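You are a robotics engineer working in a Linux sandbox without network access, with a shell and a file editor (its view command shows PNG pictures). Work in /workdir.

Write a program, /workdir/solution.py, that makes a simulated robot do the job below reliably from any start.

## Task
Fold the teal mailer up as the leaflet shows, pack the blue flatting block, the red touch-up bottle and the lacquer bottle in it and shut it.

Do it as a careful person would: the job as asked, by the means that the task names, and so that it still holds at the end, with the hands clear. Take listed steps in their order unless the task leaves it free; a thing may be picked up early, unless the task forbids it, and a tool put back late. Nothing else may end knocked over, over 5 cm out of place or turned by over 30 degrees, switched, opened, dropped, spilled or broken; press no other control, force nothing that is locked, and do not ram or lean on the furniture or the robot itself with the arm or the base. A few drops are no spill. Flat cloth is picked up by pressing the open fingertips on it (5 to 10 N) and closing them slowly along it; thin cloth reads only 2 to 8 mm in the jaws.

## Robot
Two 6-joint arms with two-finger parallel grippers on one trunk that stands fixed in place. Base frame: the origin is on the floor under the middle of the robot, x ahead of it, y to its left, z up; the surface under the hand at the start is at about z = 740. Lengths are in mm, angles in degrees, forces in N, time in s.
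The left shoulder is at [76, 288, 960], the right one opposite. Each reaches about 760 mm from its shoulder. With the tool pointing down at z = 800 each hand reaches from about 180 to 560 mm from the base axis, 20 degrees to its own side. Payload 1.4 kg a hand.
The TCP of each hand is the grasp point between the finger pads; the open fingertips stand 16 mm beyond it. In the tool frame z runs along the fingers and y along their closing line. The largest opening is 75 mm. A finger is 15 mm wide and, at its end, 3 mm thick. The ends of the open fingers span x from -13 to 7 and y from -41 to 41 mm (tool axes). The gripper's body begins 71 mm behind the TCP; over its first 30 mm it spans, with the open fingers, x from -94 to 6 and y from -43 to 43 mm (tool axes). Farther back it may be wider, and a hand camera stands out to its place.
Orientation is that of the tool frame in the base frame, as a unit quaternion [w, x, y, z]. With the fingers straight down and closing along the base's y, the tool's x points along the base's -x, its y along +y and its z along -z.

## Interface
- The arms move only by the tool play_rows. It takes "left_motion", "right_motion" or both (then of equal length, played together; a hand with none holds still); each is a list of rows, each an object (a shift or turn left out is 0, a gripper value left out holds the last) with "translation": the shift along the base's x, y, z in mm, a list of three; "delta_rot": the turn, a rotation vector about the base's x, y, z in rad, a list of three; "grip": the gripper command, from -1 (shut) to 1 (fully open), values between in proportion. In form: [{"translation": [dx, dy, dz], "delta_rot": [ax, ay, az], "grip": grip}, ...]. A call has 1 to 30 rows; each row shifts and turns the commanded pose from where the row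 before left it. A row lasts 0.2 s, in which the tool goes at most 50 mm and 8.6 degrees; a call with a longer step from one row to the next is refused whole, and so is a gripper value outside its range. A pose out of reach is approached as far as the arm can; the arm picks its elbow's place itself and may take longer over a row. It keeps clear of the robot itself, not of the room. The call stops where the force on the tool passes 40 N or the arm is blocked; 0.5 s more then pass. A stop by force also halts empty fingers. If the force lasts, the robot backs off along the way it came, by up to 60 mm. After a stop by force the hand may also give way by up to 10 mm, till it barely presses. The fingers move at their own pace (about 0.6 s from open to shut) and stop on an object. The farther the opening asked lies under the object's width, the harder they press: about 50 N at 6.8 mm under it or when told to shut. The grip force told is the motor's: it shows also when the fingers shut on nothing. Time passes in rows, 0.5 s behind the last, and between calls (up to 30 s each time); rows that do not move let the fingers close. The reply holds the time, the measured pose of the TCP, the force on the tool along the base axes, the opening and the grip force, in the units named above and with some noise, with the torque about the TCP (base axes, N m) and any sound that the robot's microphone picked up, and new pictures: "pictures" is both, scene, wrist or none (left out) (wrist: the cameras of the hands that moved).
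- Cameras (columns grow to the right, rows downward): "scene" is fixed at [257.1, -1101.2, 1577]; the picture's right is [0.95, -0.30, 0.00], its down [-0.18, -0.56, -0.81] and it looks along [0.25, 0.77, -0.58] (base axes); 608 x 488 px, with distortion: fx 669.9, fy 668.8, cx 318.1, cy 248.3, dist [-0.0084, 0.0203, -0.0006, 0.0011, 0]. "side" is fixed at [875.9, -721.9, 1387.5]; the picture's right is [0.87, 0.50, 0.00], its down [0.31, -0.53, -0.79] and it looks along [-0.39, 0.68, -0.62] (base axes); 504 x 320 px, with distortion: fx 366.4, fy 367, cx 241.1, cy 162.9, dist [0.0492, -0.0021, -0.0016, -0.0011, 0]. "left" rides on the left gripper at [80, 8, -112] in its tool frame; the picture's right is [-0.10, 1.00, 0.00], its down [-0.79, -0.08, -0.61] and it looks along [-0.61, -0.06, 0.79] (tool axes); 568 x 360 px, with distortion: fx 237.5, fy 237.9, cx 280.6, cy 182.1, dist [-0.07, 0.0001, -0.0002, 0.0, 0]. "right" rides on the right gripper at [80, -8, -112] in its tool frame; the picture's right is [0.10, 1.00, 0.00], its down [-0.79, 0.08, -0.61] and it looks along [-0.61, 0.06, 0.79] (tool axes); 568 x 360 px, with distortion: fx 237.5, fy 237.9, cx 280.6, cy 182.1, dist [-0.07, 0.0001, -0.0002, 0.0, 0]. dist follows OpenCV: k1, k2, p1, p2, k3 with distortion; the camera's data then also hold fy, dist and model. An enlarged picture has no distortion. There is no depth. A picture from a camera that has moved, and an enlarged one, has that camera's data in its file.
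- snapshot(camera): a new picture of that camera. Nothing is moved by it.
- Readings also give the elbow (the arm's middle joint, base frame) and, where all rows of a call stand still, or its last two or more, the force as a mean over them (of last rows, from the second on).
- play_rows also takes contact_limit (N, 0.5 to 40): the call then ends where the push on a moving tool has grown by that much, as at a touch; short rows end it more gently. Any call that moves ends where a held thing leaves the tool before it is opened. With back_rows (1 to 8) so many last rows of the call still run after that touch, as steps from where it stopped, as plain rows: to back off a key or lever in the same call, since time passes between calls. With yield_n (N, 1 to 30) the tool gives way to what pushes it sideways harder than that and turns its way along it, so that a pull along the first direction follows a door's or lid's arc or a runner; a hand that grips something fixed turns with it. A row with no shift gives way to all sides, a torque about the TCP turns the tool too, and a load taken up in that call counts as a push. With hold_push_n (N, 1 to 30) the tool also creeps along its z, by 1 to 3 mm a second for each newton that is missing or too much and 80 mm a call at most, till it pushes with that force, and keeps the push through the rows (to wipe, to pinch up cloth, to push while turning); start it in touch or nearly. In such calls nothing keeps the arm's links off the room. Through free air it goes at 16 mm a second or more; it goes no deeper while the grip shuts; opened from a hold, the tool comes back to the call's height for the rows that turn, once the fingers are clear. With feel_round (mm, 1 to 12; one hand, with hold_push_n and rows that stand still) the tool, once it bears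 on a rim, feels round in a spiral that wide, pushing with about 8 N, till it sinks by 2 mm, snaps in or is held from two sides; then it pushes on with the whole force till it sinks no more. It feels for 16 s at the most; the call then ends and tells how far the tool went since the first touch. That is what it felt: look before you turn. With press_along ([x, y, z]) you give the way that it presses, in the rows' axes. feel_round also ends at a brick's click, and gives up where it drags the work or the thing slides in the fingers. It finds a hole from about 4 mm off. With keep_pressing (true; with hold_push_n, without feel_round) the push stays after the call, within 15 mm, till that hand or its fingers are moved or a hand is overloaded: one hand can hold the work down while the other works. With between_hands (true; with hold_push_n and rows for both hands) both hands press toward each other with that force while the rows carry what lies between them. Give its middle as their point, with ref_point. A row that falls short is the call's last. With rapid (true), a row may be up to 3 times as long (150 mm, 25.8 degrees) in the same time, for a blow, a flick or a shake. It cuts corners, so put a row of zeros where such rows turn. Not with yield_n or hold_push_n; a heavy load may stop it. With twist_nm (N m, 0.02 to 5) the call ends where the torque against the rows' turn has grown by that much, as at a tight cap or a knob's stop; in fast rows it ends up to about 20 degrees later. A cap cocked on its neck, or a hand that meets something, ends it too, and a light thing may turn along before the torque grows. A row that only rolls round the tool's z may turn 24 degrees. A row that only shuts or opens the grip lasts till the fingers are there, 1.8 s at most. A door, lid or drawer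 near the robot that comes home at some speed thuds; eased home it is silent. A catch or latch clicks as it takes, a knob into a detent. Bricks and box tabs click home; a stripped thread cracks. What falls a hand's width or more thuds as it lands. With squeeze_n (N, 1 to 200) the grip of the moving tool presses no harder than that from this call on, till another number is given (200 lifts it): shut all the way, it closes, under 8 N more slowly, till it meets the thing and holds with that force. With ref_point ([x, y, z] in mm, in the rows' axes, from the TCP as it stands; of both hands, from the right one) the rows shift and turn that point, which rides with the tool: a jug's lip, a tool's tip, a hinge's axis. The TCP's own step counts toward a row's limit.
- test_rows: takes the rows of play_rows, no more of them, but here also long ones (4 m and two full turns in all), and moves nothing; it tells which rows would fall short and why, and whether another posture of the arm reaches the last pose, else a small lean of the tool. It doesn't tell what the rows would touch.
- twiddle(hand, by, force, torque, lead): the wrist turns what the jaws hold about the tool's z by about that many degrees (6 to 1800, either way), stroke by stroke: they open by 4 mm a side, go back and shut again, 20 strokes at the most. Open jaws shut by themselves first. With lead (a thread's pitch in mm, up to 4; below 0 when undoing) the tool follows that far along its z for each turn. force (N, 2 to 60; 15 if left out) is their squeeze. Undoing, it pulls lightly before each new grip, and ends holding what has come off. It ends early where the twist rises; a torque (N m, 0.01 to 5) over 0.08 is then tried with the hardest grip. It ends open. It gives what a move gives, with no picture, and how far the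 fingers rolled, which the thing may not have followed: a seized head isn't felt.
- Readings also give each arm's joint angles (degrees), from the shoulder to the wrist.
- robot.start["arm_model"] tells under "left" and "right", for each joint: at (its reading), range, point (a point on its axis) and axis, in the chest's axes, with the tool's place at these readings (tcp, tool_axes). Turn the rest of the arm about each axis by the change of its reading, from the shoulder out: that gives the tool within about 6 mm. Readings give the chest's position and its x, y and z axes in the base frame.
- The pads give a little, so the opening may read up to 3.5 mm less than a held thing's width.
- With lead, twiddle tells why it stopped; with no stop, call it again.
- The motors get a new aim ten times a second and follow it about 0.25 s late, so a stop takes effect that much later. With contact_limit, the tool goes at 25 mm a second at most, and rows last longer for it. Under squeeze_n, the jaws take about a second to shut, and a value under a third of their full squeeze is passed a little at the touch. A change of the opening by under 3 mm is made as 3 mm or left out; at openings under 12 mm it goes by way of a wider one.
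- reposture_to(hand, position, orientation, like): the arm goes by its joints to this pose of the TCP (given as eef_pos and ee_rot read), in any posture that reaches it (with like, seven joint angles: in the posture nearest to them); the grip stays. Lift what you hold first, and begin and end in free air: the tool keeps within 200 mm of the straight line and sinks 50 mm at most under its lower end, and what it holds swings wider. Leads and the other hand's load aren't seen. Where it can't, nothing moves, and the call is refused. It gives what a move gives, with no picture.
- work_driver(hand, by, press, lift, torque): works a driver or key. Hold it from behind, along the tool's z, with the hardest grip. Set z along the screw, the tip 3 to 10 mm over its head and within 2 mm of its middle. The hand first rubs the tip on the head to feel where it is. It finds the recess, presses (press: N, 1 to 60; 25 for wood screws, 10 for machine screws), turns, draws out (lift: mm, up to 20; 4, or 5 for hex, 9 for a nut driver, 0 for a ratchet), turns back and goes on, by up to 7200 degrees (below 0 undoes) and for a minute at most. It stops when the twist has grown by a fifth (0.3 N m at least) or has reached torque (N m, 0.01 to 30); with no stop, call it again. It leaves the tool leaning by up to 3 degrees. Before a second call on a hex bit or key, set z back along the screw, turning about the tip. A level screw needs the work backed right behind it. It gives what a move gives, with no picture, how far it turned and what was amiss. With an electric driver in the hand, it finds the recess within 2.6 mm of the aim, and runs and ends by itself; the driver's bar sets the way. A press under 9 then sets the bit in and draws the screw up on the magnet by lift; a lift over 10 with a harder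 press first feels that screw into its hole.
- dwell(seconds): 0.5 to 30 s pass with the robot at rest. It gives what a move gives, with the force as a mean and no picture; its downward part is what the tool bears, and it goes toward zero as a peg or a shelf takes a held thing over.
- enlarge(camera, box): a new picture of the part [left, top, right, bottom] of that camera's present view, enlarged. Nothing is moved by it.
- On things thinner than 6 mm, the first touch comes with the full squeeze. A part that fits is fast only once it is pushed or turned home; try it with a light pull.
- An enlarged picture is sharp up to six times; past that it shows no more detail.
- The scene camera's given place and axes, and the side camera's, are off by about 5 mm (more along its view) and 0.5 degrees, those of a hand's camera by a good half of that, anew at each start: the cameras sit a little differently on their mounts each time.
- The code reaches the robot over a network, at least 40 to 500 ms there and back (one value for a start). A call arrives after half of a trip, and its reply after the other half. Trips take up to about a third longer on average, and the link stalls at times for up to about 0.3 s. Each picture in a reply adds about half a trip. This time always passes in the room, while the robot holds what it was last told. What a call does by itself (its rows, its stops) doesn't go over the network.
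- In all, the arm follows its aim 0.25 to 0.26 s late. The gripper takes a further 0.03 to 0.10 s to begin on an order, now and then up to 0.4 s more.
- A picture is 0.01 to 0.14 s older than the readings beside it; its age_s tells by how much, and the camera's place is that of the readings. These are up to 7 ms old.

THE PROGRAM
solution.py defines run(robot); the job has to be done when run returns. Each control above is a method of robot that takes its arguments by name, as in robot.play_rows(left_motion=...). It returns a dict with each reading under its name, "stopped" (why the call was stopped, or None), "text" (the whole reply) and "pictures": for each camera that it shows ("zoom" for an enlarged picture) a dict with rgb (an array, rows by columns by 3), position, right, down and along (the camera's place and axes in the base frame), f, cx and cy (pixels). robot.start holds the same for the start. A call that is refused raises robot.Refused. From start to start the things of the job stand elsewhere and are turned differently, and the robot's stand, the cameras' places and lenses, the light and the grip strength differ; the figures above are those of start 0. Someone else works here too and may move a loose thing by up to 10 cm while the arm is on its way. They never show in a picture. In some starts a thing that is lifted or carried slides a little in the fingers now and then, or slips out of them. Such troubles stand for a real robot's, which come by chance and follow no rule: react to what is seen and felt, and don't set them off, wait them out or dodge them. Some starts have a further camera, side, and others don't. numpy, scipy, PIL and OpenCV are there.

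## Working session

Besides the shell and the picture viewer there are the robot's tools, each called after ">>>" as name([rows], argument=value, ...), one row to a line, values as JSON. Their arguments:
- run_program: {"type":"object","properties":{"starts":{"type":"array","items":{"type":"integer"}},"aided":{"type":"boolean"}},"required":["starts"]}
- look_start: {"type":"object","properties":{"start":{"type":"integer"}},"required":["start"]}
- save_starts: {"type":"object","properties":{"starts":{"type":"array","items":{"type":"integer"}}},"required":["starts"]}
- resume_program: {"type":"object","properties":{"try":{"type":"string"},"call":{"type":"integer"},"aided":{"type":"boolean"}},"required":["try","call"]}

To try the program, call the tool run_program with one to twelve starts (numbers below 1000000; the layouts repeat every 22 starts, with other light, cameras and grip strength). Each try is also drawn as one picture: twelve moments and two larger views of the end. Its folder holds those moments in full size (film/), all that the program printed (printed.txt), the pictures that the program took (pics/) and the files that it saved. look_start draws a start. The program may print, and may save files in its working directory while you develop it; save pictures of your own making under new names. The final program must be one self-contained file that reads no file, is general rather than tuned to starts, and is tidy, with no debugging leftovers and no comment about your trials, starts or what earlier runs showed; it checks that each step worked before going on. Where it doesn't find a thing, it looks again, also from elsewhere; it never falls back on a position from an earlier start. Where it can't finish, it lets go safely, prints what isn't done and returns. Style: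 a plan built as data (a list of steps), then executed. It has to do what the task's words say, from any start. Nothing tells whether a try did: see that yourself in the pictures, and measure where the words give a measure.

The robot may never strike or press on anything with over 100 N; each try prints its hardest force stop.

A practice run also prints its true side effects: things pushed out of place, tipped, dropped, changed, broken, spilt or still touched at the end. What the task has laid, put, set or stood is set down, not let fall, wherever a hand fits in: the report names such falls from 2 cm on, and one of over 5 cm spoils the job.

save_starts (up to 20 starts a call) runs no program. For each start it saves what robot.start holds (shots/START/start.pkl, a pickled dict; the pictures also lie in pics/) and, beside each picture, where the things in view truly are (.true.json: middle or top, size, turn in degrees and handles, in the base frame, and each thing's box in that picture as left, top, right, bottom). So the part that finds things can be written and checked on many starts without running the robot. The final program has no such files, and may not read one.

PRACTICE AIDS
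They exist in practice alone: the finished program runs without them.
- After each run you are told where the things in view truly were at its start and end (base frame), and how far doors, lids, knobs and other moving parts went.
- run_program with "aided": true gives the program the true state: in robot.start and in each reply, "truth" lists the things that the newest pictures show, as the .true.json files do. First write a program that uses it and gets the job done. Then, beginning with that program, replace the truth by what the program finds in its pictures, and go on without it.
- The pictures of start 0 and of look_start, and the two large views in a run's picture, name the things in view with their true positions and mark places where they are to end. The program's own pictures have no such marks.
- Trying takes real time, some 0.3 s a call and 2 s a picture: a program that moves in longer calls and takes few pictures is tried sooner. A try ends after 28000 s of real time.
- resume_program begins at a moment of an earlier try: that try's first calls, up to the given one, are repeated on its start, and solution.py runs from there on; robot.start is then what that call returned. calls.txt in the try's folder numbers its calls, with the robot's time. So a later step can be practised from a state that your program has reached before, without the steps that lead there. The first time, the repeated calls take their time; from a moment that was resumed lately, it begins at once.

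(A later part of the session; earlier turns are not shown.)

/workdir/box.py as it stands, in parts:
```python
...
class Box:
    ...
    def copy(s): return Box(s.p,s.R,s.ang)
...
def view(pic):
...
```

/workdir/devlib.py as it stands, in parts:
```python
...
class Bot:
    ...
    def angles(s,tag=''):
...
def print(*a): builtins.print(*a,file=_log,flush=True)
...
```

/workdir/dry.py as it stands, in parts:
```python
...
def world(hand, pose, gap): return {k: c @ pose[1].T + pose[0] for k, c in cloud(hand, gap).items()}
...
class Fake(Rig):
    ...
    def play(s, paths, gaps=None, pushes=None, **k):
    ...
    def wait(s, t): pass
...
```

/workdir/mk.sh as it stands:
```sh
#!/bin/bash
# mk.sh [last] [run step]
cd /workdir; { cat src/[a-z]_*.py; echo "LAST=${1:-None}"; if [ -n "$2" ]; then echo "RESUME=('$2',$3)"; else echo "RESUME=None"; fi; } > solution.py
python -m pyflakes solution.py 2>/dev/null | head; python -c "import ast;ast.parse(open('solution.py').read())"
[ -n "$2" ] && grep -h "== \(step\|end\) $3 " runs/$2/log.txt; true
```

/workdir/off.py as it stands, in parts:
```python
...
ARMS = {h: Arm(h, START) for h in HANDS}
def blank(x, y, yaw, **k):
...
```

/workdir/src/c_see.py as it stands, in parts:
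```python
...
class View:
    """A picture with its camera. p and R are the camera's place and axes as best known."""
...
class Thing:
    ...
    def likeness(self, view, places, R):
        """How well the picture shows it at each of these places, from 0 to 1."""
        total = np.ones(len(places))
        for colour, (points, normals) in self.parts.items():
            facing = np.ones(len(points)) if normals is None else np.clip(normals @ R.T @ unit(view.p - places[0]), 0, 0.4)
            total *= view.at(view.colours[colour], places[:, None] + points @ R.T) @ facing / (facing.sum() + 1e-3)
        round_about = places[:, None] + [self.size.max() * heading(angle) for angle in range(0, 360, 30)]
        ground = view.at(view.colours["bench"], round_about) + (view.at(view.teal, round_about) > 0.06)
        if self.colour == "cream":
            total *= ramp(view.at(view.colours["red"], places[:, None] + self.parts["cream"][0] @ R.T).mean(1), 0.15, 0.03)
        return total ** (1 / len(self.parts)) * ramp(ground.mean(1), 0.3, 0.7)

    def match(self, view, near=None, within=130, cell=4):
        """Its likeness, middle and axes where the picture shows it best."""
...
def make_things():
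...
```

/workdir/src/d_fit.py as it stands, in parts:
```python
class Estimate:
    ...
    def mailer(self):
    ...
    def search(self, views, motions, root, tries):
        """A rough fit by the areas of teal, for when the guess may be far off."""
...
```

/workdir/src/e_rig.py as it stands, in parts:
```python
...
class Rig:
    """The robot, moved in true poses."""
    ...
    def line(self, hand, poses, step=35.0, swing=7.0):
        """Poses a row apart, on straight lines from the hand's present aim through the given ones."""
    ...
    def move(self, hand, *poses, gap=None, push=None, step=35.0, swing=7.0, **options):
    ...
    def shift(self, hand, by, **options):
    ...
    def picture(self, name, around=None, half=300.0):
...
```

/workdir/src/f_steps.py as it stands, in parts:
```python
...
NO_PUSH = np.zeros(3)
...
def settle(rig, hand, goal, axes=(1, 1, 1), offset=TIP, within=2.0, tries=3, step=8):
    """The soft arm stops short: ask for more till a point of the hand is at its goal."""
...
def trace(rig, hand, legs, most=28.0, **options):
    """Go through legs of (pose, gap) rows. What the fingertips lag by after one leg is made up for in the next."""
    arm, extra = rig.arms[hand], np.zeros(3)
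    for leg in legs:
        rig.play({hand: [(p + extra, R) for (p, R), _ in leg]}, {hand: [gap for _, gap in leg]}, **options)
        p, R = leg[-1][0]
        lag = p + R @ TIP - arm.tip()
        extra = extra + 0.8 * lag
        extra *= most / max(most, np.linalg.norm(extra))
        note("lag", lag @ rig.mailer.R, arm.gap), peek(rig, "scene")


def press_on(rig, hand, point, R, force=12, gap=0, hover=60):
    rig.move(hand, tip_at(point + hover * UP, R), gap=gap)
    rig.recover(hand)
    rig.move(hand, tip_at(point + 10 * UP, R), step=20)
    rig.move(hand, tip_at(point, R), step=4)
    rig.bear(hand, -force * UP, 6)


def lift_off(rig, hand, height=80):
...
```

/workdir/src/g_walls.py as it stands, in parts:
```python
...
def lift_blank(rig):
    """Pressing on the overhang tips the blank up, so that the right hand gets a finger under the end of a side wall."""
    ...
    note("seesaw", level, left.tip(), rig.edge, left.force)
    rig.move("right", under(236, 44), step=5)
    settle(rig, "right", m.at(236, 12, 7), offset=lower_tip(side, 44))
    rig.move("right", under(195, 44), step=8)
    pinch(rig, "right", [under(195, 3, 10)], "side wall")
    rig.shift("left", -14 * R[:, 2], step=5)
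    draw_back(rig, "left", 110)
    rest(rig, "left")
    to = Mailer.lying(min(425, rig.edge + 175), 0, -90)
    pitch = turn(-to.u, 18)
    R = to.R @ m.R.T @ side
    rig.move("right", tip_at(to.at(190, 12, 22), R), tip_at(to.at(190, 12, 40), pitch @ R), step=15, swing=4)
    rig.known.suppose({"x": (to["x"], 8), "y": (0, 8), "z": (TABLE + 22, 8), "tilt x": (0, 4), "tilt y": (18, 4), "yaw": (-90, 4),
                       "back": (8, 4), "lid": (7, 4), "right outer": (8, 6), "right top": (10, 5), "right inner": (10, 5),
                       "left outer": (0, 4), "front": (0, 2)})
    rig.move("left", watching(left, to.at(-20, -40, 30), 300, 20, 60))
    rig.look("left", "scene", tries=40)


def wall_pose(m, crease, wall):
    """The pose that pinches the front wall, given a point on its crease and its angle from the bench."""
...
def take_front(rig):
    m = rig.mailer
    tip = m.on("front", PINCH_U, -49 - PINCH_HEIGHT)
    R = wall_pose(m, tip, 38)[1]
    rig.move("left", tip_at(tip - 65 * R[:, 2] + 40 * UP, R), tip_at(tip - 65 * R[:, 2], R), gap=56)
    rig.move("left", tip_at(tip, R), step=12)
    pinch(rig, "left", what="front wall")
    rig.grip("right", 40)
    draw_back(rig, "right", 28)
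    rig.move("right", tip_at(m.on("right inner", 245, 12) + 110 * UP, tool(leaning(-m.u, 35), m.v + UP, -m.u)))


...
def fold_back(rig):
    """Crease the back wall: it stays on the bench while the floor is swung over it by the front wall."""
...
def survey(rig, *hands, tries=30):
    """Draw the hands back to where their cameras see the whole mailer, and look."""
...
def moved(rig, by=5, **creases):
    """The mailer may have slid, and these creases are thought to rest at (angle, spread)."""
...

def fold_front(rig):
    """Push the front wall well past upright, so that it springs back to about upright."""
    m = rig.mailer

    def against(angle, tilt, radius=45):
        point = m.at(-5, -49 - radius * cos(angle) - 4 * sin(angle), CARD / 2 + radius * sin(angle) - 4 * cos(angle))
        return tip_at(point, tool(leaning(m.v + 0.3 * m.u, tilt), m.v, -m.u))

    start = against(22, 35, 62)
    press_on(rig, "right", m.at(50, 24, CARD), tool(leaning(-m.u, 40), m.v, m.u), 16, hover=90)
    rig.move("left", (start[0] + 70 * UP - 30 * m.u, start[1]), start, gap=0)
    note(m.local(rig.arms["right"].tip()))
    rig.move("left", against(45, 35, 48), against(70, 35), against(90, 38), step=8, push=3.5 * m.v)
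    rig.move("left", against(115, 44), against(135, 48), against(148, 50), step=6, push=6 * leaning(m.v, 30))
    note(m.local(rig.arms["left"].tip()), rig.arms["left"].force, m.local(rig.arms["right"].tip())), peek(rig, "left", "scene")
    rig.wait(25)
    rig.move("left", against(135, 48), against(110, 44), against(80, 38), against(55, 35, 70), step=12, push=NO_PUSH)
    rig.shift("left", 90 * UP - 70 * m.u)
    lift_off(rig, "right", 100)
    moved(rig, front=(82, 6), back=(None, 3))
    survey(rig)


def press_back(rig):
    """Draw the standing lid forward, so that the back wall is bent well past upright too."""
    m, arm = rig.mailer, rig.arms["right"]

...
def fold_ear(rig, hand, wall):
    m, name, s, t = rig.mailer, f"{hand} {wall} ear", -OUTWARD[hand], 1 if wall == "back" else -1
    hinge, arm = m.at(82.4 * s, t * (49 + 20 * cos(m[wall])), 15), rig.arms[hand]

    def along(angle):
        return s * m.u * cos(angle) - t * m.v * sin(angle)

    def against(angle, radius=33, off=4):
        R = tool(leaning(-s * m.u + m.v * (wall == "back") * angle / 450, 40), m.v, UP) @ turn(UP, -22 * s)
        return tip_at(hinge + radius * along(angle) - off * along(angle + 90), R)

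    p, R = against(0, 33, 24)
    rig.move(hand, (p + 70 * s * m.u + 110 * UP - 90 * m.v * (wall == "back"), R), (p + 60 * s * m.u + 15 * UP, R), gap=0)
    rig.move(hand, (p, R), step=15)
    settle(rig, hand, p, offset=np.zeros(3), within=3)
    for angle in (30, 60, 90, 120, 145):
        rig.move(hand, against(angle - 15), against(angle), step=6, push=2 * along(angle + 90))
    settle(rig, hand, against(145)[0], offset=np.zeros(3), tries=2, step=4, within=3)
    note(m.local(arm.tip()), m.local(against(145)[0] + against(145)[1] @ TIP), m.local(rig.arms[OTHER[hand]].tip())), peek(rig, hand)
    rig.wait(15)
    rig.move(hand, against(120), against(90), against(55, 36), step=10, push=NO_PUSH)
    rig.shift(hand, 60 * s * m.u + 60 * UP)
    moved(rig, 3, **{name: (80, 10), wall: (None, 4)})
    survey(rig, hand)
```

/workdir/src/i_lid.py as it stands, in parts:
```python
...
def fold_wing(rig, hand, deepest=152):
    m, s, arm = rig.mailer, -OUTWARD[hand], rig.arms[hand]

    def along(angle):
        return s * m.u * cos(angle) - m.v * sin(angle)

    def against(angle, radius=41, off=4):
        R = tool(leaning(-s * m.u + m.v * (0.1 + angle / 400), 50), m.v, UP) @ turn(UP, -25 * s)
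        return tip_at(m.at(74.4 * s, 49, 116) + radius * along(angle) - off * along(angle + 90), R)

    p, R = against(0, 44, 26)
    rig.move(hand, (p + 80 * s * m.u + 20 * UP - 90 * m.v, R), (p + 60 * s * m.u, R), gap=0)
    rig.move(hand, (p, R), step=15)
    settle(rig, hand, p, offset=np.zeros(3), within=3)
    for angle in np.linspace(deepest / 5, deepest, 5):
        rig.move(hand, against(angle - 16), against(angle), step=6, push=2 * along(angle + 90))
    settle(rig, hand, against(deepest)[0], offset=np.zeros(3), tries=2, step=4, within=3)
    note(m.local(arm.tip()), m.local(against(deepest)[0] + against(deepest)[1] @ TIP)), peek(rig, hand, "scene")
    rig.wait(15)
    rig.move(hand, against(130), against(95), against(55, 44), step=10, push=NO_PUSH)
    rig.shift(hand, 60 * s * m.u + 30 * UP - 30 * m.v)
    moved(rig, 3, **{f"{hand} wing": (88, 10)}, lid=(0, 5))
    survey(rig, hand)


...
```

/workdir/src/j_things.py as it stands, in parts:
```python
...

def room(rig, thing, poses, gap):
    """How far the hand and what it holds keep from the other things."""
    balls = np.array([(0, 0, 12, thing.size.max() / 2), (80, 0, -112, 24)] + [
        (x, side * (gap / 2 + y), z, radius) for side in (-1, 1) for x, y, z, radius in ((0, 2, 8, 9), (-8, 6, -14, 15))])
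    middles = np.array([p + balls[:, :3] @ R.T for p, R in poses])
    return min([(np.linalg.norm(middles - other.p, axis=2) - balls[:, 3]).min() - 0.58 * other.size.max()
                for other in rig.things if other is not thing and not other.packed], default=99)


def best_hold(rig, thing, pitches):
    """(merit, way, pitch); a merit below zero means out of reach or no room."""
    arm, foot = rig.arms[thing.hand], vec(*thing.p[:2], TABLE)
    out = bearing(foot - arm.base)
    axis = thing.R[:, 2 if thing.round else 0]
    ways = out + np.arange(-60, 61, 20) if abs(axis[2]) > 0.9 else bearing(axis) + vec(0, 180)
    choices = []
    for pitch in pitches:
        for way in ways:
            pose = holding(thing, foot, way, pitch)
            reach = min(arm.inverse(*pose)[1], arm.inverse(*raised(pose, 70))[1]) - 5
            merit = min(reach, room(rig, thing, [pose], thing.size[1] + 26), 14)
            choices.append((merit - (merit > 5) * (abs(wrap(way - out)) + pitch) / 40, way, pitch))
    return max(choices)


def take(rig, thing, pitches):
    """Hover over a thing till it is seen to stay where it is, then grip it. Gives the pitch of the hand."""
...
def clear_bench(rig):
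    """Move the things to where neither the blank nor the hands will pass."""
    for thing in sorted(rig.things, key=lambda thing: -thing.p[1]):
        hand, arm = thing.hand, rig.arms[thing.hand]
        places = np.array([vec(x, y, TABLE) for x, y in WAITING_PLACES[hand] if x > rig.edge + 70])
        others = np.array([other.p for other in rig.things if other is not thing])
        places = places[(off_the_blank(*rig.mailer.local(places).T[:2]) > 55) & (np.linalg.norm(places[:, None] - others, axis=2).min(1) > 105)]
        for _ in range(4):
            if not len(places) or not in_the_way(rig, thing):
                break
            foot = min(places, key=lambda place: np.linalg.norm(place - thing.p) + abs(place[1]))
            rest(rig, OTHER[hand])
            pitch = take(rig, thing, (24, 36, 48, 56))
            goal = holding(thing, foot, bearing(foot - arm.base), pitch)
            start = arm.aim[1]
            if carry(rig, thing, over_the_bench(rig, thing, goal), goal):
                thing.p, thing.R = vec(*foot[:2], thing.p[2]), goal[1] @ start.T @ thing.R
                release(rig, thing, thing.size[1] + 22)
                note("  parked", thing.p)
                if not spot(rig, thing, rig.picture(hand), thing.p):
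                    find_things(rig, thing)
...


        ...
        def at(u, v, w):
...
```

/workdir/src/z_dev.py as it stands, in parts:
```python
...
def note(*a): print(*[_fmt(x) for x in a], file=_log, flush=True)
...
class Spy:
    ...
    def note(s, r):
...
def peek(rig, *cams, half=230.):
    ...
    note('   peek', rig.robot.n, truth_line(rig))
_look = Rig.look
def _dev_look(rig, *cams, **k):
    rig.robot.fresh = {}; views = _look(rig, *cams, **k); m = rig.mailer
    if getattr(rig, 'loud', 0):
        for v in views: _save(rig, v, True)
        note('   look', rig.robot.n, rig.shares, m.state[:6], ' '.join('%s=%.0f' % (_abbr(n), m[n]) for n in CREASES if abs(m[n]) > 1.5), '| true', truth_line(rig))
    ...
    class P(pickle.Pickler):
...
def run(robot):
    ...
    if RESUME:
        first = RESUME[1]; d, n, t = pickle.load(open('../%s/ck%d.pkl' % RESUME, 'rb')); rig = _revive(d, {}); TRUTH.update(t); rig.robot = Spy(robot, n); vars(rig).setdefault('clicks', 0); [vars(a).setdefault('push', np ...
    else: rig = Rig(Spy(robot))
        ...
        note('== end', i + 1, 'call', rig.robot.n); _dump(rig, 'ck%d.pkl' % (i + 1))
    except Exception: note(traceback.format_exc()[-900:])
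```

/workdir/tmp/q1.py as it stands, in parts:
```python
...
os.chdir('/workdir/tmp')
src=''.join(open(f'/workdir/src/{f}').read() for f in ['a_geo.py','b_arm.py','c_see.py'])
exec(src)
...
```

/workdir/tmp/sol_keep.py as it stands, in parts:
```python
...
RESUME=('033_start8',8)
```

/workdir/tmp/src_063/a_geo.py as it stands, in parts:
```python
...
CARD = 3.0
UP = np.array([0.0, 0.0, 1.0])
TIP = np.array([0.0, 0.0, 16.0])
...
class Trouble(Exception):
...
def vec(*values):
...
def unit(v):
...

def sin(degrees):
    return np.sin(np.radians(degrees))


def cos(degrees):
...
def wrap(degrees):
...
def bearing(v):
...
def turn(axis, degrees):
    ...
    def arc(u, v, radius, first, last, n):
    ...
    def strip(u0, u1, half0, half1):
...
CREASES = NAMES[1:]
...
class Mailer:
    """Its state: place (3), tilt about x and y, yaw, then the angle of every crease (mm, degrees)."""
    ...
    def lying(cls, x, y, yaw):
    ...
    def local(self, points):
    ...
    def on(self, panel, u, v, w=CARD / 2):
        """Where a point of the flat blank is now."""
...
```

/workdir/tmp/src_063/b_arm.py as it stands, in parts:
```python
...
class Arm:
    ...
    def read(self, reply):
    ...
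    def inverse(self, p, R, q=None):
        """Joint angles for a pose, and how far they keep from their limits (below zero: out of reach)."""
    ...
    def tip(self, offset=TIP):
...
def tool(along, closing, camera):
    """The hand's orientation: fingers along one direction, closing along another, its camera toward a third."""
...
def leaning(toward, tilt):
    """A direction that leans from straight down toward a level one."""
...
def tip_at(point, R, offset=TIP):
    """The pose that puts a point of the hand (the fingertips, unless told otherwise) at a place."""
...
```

View /workdir/tmp/m.jpg

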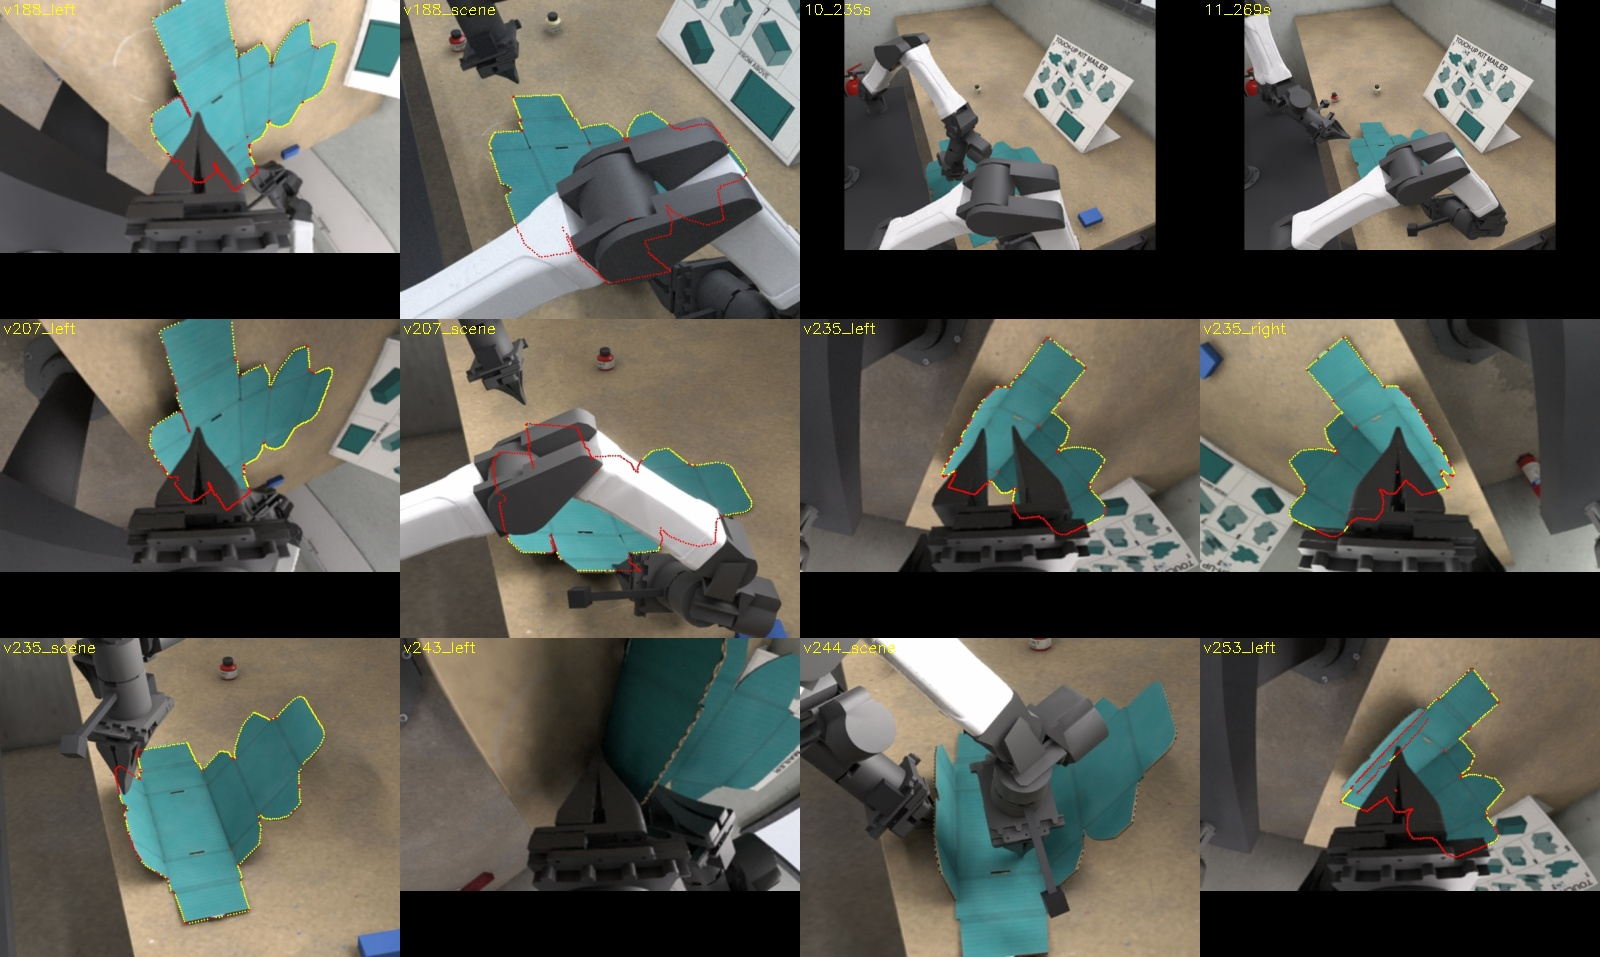

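```bash
cd /workdir; cat > ed.py <<'EOF'
def sub(f,a,b,n=1):
    f='/workdir/src/'+f; s=open(f).read(); assert a in s,(f,a[:60]); open(f,'w').write(s.replace(a,b) if n==0 else s.replace(a,b,n))
def fn(f,name,new):
    """replace a top-level function"""
    import re
    f='/workdir/src/'+f; s=open(f).read()
    m=re.search(r'^def %s\(.*?(?=^\S|\Z)'%name,s,re.S|re.M) if 0 else None
    L=s.split('\n'); i=next(k for k,l in enumerate(L) if l.startswith('def %s('%name))
    j=next((k for k in range(i+1,len(L)) if L[k] and not L[k][0].isspace()),len(L))
    open(f,'w').write('\n'.join(L[:i]+(new.strip('\n').split('\n')+['',''] if new.strip() else [])+L[j:]))
EOF
python - <<'EOF'
exec(open('/workdir/ed.py').read())
sub('c_see.py','''        if self.colour == "cream":
''','''        if not self.round:
            ray = unit(places[0] - view.p)
            ways = np.array([turn(ray, angle) @ unit(np.cross(ray, view.R[:, 0])) for angle in range(0, 360, 20)])
            outline = ways * (np.abs(ways @ R) @ self.size / 2 + 2 + 1.5 * np.linalg.norm(places[0] - view.p) / view.f[0])[:, None]
            total *= 1 - view.at(view.colours[self.colour], places[:, None] + outline).mean(1)
        if self.colour == "cream":
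''')
sub('a_geo.py','''def sin(degrees):''','''def limited(v, most):
    return v * most / max(most, np.linalg.norm(v))


def sin(degrees):''')
sub('f_steps.py','''        extra = extra + 0.8 * lag
        extra *= most / max(most, np.linalg.norm(extra))
''','''        extra = limited(extra + 0.8 * lag, most)
''')
sub('f_steps.py','''def press_on(''','''def sweep(rig, hand, against, facing, angles, force, most=25.0):
    """Push a panel round its crease, asking for more wherever the fingertips lag behind the arc."""
    arm, extra = rig.arms[hand], np.zeros(3)
    for angle in angles:
        p, R = against(angle)
        for _ in range(3):
            rig.move(hand, (p + extra, R), step=6, push=force * facing(angle))
            lag = p + R @ TIP - arm.tip()
            note("  lag", angle, lag @ rig.mailer.R, extra @ rig.mailer.R)
            extra = np.clip(limited(extra + 0.7 * lag, most), vec(-most, -most, -6), most)
            if np.linalg.norm(lag) < (3 if angle == angles[-1] else 7):
                break


def press_on(''')
fn('g_walls.py','fold_front','''
def fold_front(rig):
    """Push the front wall well past upright, so that it springs back to about upright."""
    m = rig.mailer

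    def along(angle):
        return UP * sin(angle) - m.v * cos(angle)

    def against(angle, radius=47):
        point = m.at(-5, -49, CARD / 2) + radius * along(angle) - 4 * along(angle + 90)
        return tip_at(point, tool(leaning(m.v + 0.3 * m.u, np.interp(angle, (70, 148), (35, 50))), m.v, -m.u))

    first = m["front"]
    start = against(first - 27, 62)
    press_on(rig, "right", m.at(50, 24, CARD), tool(leaning(-m.u, 40), m.v, m.u), 20, hover=90)
    rig.move("left", (start[0] + 70 * UP - 30 * m.u, start[1]), start, gap=0)
    rig.move("left", against(first - 5), step=8)
    sweep(rig, "left", against, lambda angle: along(angle + 90), np.linspace(first + 18, 146, 6), 4)
    note(m.local(rig.arms["left"].tip()), rig.arms["left"].force, m.local(rig.arms["right"].tip())), peek(rig, "scene")
    rig.wait(25)
    rig.move("left", against(135), against(110), against(80), against(55, 70), step=12, push=NO_PUSH)
    rig.shift("left", 90 * UP - 70 * m.u)
    lift_off(rig, "right", 100)
    moved(rig, front=(82, 6), back=(None, 3))
    survey(rig)
''')
sub('g_walls.py','''    for angle in (30, 60, 90, 120, 145):
        rig.move(hand, against(angle - 15), against(angle), step=6, push=2 * along(angle + 90))
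    settle(rig, hand, against(145)[0], offset=np.zeros(3), tries=2, step=4, within=3)
''','''    sweep(rig, hand, against, lambda angle: along(angle + 90), np.linspace(25, 145, 6), 2, 16)
''')
sub('i_lid.py','''    for angle in np.linspace(deepest / 5, deepest, 5):
        rig.move(hand, against(angle - 16), against(angle), step=6, push=2 * along(angle + 90))
    settle(rig, hand, against(deepest)[0], offset=np.zeros(3), tries=2, step=4, within=3)
''','''    sweep(rig, hand, against, lambda angle: along(angle + 90), np.linspace(25, deepest, 6), 2, 16)
''')
sub('g_walls.py','''to = Mailer.lying(min(425, rig.edge + 175), 0, -90)''','''to = Mailer.lying(min(425, rig.edge + 175), 0, np.interp(rig.edge, (200, 250), (-103, -90)))''')
sub('g_walls.py','''"tilt x": (0, 4), "tilt y": (18, 4), "yaw": (-90, 4),''','''"tilt x": (-15 * to.u[0], 4), "tilt y": (15, 4), "yaw": (to["yaw"], 4),''')
fn('j_things.py','room','''
def room(rig, thing, poses, gap):
    """How far the hand and what it holds keep from the other things and from the robot's stand."""
    balls = np.array([(0, 0, 12, thing.size.max() / 2), (80, 0, -112, 24), (-44, 0, -150, 42)] + [
        (x, side * (gap / 2 + y), z, radius) for side in (-1, 1) for x, y, z, radius in ((0, 2, 8, 9), (-8, 6, -14, 15))])
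    middles = np.array([p + balls[:, :3] @ R.T for p, R in poses])
    distances = [np.linalg.norm(middles - other.p, axis=2) - 0.58 * other.size.max()
                 for other in rig.things if other is not thing and not other.packed]
    return (np.array(distances + [np.maximum(middles[..., 0] - 165, middles[..., 2] - 855)]) - balls[:, 3]).min()
''')
sub('j_things.py','take(rig, thing, (24, 36, 48, 56))','take(rig, thing, (8, 24, 36, 48, 56))')
sub('j_things.py','(abs(wrap(way - out)) + pitch) / 40','(abs(wrap(way - out)) + abs(pitch - 24)) / 40')
sub('z_dev.py','''    rig.robot.fresh = {}; views = _look(rig, *cams, **k); m = rig.mailer
''','''    before = (rig.known.x.copy(), rig.known.cov.copy())
    rig.robot.fresh = {}; views = _look(rig, *cams, **k); m = rig.mailer
    if getattr(rig, 'loud', 0) and abs(m['back']) > 20: pickle.dump(dict(pics=[v.raw for v in views], q=[getattr(v, 'q', None) for v in views], tool=[getattr(v, 'tool_R', None) for v in views], names=cams, x=before, truth=dict(rig.robot.fresh), k=k), open('k%03d.pkl' % rig.robot.n, 'wb'))
''')
sub('z_dev.py','''_look = Rig.look
''','''_look = Rig.look
_vinit = View.__init__
def _dev_vinit(s, name, picture, arm=None): _vinit(s, name, picture, arm); s.raw = picture if arm or picture['f'] > 700 else None
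View.__init__ = _dev_vinit
''')
sub('z_dev.py',"open('../%s/ck%d.pkl' % RESUME, 'rb')","open('../%s/ck%d.pkl' % (RESUME[0] if '_' in RESUME[0] else RESUME[0] + '_' + os.getcwd().split('_')[-1], first), 'rb')")
sub('z_dev.py',"except Exception: note(traceback.format_exc()[-900:])","except Exception as e: note('FAILED', [f.name for f in traceback.extract_tb(e.__traceback__)][1:], repr(e), '' if isinstance(e, Trouble) else traceback.format_exc()[-400:])")
EOF
sed -i 's#grep -h "== \\(step\\|end\\) $3 " runs/$2/log.txt#grep "== \\(step\\|end\\) $3 " runs/$2*/log.txt#' mk.sh; tail -1 mk.sh; ./mk.sh; cat off.py; cat tmp/p1.py | head -30; sed -n 60,90p dry.py
```

```text
[ -n "$2" ] && grep "== \(step\|end\) $3 " runs/$2*/log.txt; true
import glob, pickle
exec(''.join(open(f).read() for f in sorted(glob.glob('/workdir/src/[a-x]_*.py'))))
np.set_printoptions(precision=1, suppress=True, linewidth=200, legacy='1.25')
START = pickle.load(open('/workdir/shots/8/start.pkl', 'rb'))
ARMS = {h: Arm(h, START) for h in HANDS}
def blank(x, y, yaw, **k):
    s = np.zeros(len(Mailer.KEYS)); s[[0, 1, 2, 5]] = x, y, TABLE, yaw
    for key, v in k.items(): s[Mailer.KEYS.index(key.replace('_', ' '))] = v
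    return Mailer(s)
def margin(hand, poses):
    q, worst, qs = None, 999, []
    for p, R in poses:
        q, mg = ARMS[hand].inverse(p, R, q); worst = min(worst, mg); qs.append(q)
    return worst, np.array(qs)
exec(open('/workdir/off.py').read())
import json,time,sys
def truths(i):
    T={};per={}
    for f in glob.glob(f'/workdir/shots/{i}/pics/*.true.json'):
        d=json.load(open(f)); d=d if isinstance(d,list) else d.get('things',d)
        per[f.split('000_')[1].split('.')[0]]={t['name'] for t in d}
        for t in d: T[t['name']]=t
    return T,per
for i in list(range(22))+[40,41,44,63,85]:
    S=pickle.load(open(f'/workdir/shots/{i}/start.pkl','rb')); T,per=truths(i); t0=time.time()
    V={c:View(c,S['pictures'][c]) for c in ('scene','left','right')}
    m,sh=match_blank(V.values()); t=T['teal mailer']
    out=f"{i:2d} blank {sh:.2f} d{np.linalg.norm(m.p[:2]-t['centre'][:2]):3.0f} y{wrap(m['yaw']-t['yaw']):4.0f} |"
    for th in make_things():
        for c in ('scene',th.hand):
            sc,p,R=th.match(V[c]); d=np.linalg.norm(p[:2]-T[th.name]['centre'][:2]) if p is not None else -1
            out+=f" {th.colour[0]}{c[0]}{'+' if th.name in per[c] else '-'}{sc:.2f}/{d:3.0f}{'' if p is None or R[2,2]>.9 else 'L'}"
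    print(out,'%.1fs'%(time.time()-t0))
            for h, path in paths.items():
                g = (gaps or {}).get(h); k = i * len(path) // n; g = g if g is None or np.isscalar(g) else g[k]
                res[h][0] = min(res[h][0], s.set(h, path[k], g))
                if not s.quiet and (i % 2 == 0 or i == n - 1):
                    o = s.arms[OTHER[h]]; O = np.vstack(list(world(o.name, o.aim, o.gap).values()))
                    for key, d in clear(h, path[k], s.arms[h].gap, s.mailer, other=O).items(): res[h][1][key] = min(d, res[h][1].get(key, 99))
        for h, (mg, c) in res.items():
            if not s.quiet and (c or mg < 10 or VERBOSE): print('%-24s %s mg%3.0f tip%s' % (src, h[0], mg, s.mailer.local(s.arms[h].tip()).round()), ' '.join('%s=%.0f' % kv for kv in c.items()))
        return True
    def recover(s, h): pass
    def wait(s, t): pass
    def look(s, *a, **k): return []
VERBOSE = False
def fake(m): return Fake(m)
def show(name, m, hands, eyes=((0, -1, 0.25), (1, -0.05, 0.1), (0.01, -0.1, 1)), k=1.3):
    """hands: {hand: (pose, gap)}; orthographic sketches in the mailer's frame"""
    ims = []
    for e in eyes:
        e = unit(m.R @ vec(*e)); r = unit(np.cross(UP, e)); d = -np.cross(e, r); im = np.full((480, 600, 3), 255, np.uint8); c = m.at(0, 0, 90)
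        px = lambda P: np.round(np.c_[(P - c) @ r, (P - c) @ d] * k + (300, 240)).astype(np.int32)
        for n, (R, p) in m.frames().items(): cv2.polylines(im, [px(PANELS[n][3] @ R[:, :2].T + p + 1.5 * R[:, 2])], True, (120, 120, 0), 1)
        for h, (pose, gap) in hands.items():
            for part, P in world(h, pose, gap).items():
                for x, y in px(P[::1 if part in ('tip', 'fin') else 2]): cv2.circle(im, (int(x), int(y)), 0, (0, 0, 200) if h == 'right' else (200, 0, 0), -1)
        ims.append(im)
    cv2.imwrite(name, np.hstack(ims))
```

```bash
cd /workdir; cat > tmp/q1.py <<'EOF'
exec(open('/workdir/off.py').read())
for f in sorted(glob.glob('/workdir/runs/06[45]*/i*.pkl')):
    d=pickle.load(open(f,'rb')); T=d['truth'].get('blue flatting block')
    if not T or np.linalg.norm(d['p']-T['centre'])>230 or 'start14' in f and int(f[-7:-4])>95: continue
    pic=dict(rgb=d['image'],position=d['p'],right=d['R'][:,0],down=d['R'][:,1],along=d['R'][:,2],f=d['f'][0],fy=d['f'][1],cx=d['c'][0],cy=d['c'][1],dist=d['dist'])
    s,p,R=make_things()[0].match(View('left',pic),vec(*T['centre']))
    print(f[14:],'%.2f'%s,p-T['centre'],round(wrap(2*(bearing(R[:,0])-T['yaw']))/2),T['size'])
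EOF
python tmp/q1.py
cat > tmp/q2.py <<'EOF'
exec(open('/workdir/dry.py').read())
def pinch(rig,hand,closing=(),what=''): rig.play({hand: rig.line(hand, closing, 6) + [closing[-1] if closing else rig.arms[hand].aim]}, {hand: 0})
for e in (200,):
    rig=Fake(blank(e+82,0,-90)); rig.edge=e; rig.quiet=True
    import io,contextlib
    b=io.StringIO()
    with contextlib.redirect_stdout(b):
        rig.quiet=False; lift_blank(rig); take_front(rig); fold_back(rig); fold_front(rig)
    for l in b.getvalue().split('\n'):
        if 'stand' in l or 'HAND' in l or (' mg' in l and float(l.split(' mg')[1][:3])<10): print(l[:170])
EOF
python tmp/q2.py
```

```text
064_start17/i061.pkl 0.75 [ 6.4 -4.3  0. ] -1 [60.0, 38.0, 20.0]
064_start17/i063.pkl 0.77 [ 6.9 -3.7  0. ] -1 [60.0, 38.0, 20.0]
064_start20/i091.pkl 0.78 [-17.8  -5.1  -0. ] -1 [60.0, 38.0, 20.0]
065_start0/i084.pkl 0.87 [-8.2  4.2 -0. ] 0 [60.0, 38.0, 20.0]
065_start14/i078.pkl 0.77 [-2.3 -9.1 -0. ] -6 [60.0, 38.0, 20.0]
065_start14/i080.pkl 0.77 [ -1.3 -11.2  -0. ] -6 [60.0, 38.0, 20.0]
065_start14/i087.pkl 0.77 [-2.2 -9.9 -0. ] 0 [60.0, 38.0, 20.0]
065_start14/i095.pkl 0.76 [ -3.1 -10.   -0. ] -1 [60.0, 38.0, 20.0]
065_start17/i063.pkl 0.74 [ 5.6 -4.7  0. ] -1 [60.0, 38.0, 20.0]
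065_start17/i065.pkl 0.76 [ 6.6 -4.7  0. ] -1 [60.0, 38.0, 20.0]
lift_blank               l mg 31 tip[ -45. -105.   17.] tip:stand=10 fin:stand=15
lift_blank               l mg 37 tip[ -45. -105.    3.] tip:stand=10 fin:stand=15 tip:front=-1
lift_blank>settle        l mg 40 tip[ -45. -105.   -4.] tip:front=-1 tip:stand=10 fin:front=5 fin:stand=15 fin:table=8
lift_blank               l mg 37 tip[-45. -98.   8.] tip:front=-1 tip:stand=13 fin:front=9
lift_blank>rest          l mg  9 tip[-330.    8.  204.] 
take_front               l mg-182 tip[ -82. -128.   23.] fin:stand=-5 rail:stand=3
take_front               l mg -3 tip[-50. -76.   1.] fin:stand=-6 rail:stand=-1 body:stand=7
take_front>pinch         l mg  8 tip[-50. -76.   1.] tip:front=-1 fin:front=-1 fin:LFE=4 rail:stand=7 body:stand=7
fold_back                l mg  9 tip[  -7. -111.    9.] tip:front=-1 fin:front=-1 rail:stand=4 body:stand=10
fold_back                l mg 27 tip[ -15. -103.   39.] rail:stand=14
fold_back>rest           r mg  9 tip[341. -56. 173.] 
fold_front>sweep         l mg 50 tip[ -5. -34.  46.] fin:HAND=40 rail:HAND=40
fold_front>sweep         l mg 49 tip[ -5. -22.  40.] fin:HAND=33 rail:HAND=32
fold_front>sweep         l mg 48 tip[ -5. -12.  31.] fin:HAND=30 rail:HAND=28
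fold_front               l mg 49 tip[ -5. -92.  57.] fin:HAND=32 rail:HAND=31
```

```bash
cd /workdir; cat > tmp/q2.py <<'EOF'
exec(open('/workdir/dry.py').read())
A=ARMS['left']; print(A.limits.T)
for x,yaw,wall,u,back in ((382,-91,38,-50,65),(375,-103,38,-50,65),(375,-103,50,-50,58),(385,-100,48,-50,58),(385,-100,48,-65,58),(390,-90,50,-50,58),(385,-110,48,-50,58),(425,-90,38,-50,65),(425,-90,48,-50,58)):
    m=Mailer([x,0,762,-15*cos(yaw),15,yaw]+[0]*len(CREASES))
    tip=m.on("front",u,-49-27); R=wall_pose(m,tip,wall)[1]
    out=[]
    for pose in (tip_at(tip-back*R[:,2]+40*UP,R),tip_at(tip-back*R[:,2],R),tip_at(tip,R)):
        W=world('left',pose,56); d=min(np.maximum(P[:,0]-163,P[:,2]-850).min() for P in W.values()); q,mg=A.inverse(*pose)
        out.append('%.0f/%.0f'%(d,mg))
    sp=tip_at(m.at(190,12,0)+18*UP,turn(-m.u,3)@tool(leaning(-m.u,62),m.R[:,2],-m.v))
    print(x,yaw,wall,u,out,q,'right',round(ARMS['right'].inverse(*sp)[1]))
EOF
python tmp/q2.py; python - <<'EOF'
import json,glob
for i in (17,18,19,3,0,14):
    for f in glob.glob(f'/workdir/shots/{i}/pics/*scene.true.json'):
        d=json.load(open(f)); d=d if isinstance(d,list) else d.get('things',d)
        print(i,[(t['name'],t.get('centre'),t.get('size'),t.get('yaw')) for t in d if 'mailer' not in t['name'] and 'bottle' not in t['name'] and 'block' not in t['name']])
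EOF
```

```text
[[-148.  -88.    2.  -88.    2. -118.]
 [ 173.  118.  175.   88.  178.  118.]]
382 -91 38 -50 ['12/5', '-10/2', '-0/13'] [ 60.5  30.4 161.7 -67.6 109.6 -55.7] right 27
375 -103 38 -50 ['21/-2', '-5/-182', '7/8'] [ 49.5  31.6 167.2 -76.7  90.2 -68.5] right 26
375 -103 50 -50 ['42/12', '19/7', '22/14'] [ 45.4  16.6 161.1 -45.8  82.9 -65.5] right 26
385 -100 48 -50 ['40/11', '17/6', '26/14'] [ 47.2  19.2 160.5 -49.7  87.2 -63.2] right 26
385 -100 48 -65 ['41/9', '18/4', '28/12'] [ 44.   18.4 162.5 -50.7  84.8 -65.3] right 26
390 -90 50 -50 ['35/16', '16/11', '26/19'] [ 54.3  19.1 155.9 -42.8  99.2 -50.9] right 28
385 -110 48 -50 ['49/13', '25/8', '40/15'] [ 37.3  18.5 160.  -46.1  72.1 -76.3] right 27
425 -90 38 -50 ['31/9', '15/7', '16/19'] [ 52.7  31.5 155.9 -64.1 103.8 -59.7] right 27
425 -90 48 -50 ['50/18', '34/14', '38/23'] [ 48.9  22.9 151.9 -44.5  96.2 -55.7] right 27
17 []
18 []
19 []
3 []
0 []
14 []
```

```bash
cd /workdir; python - <<'EOF'
exec(open('/workdir/ed.py').read())
sub('g_walls.py','''to = Mailer.lying(min(425, rig.edge + 175), 0, np.interp(rig.edge, (200, 250), (-103, -90)))''','''to = Mailer.lying(min(425, rig.edge + 182), 0, -95)''')
sub('g_walls.py','''    R = wall_pose(m, tip, 38)[1]
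    rig.move("left", tip_at(tip - 65 * R[:, 2] + 40 * UP, R), tip_at(tip - 65 * R[:, 2], R), gap=56)''','''    R = wall_pose(m, tip, 47)[1]
    rig.move("left", tip_at(tip - 60 * R[:, 2] + 40 * UP, R), tip_at(tip - 60 * R[:, 2], R), gap=64)''')
EOF
./mk.sh; cat > st <<'EOF'
#!/bin/bash
# st n: one line per run
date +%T; for d in $(ls -d /workdir/runs/*|tail -${1:-4}); do echo "$(basename $d): $(grep '== \(step\|end\)' $d/log.txt | tail -1) | $(grep FAILED $d/log.txt | cut -c1-400)"; done
EOF
chmod +x st
```

```text
(no output)
```

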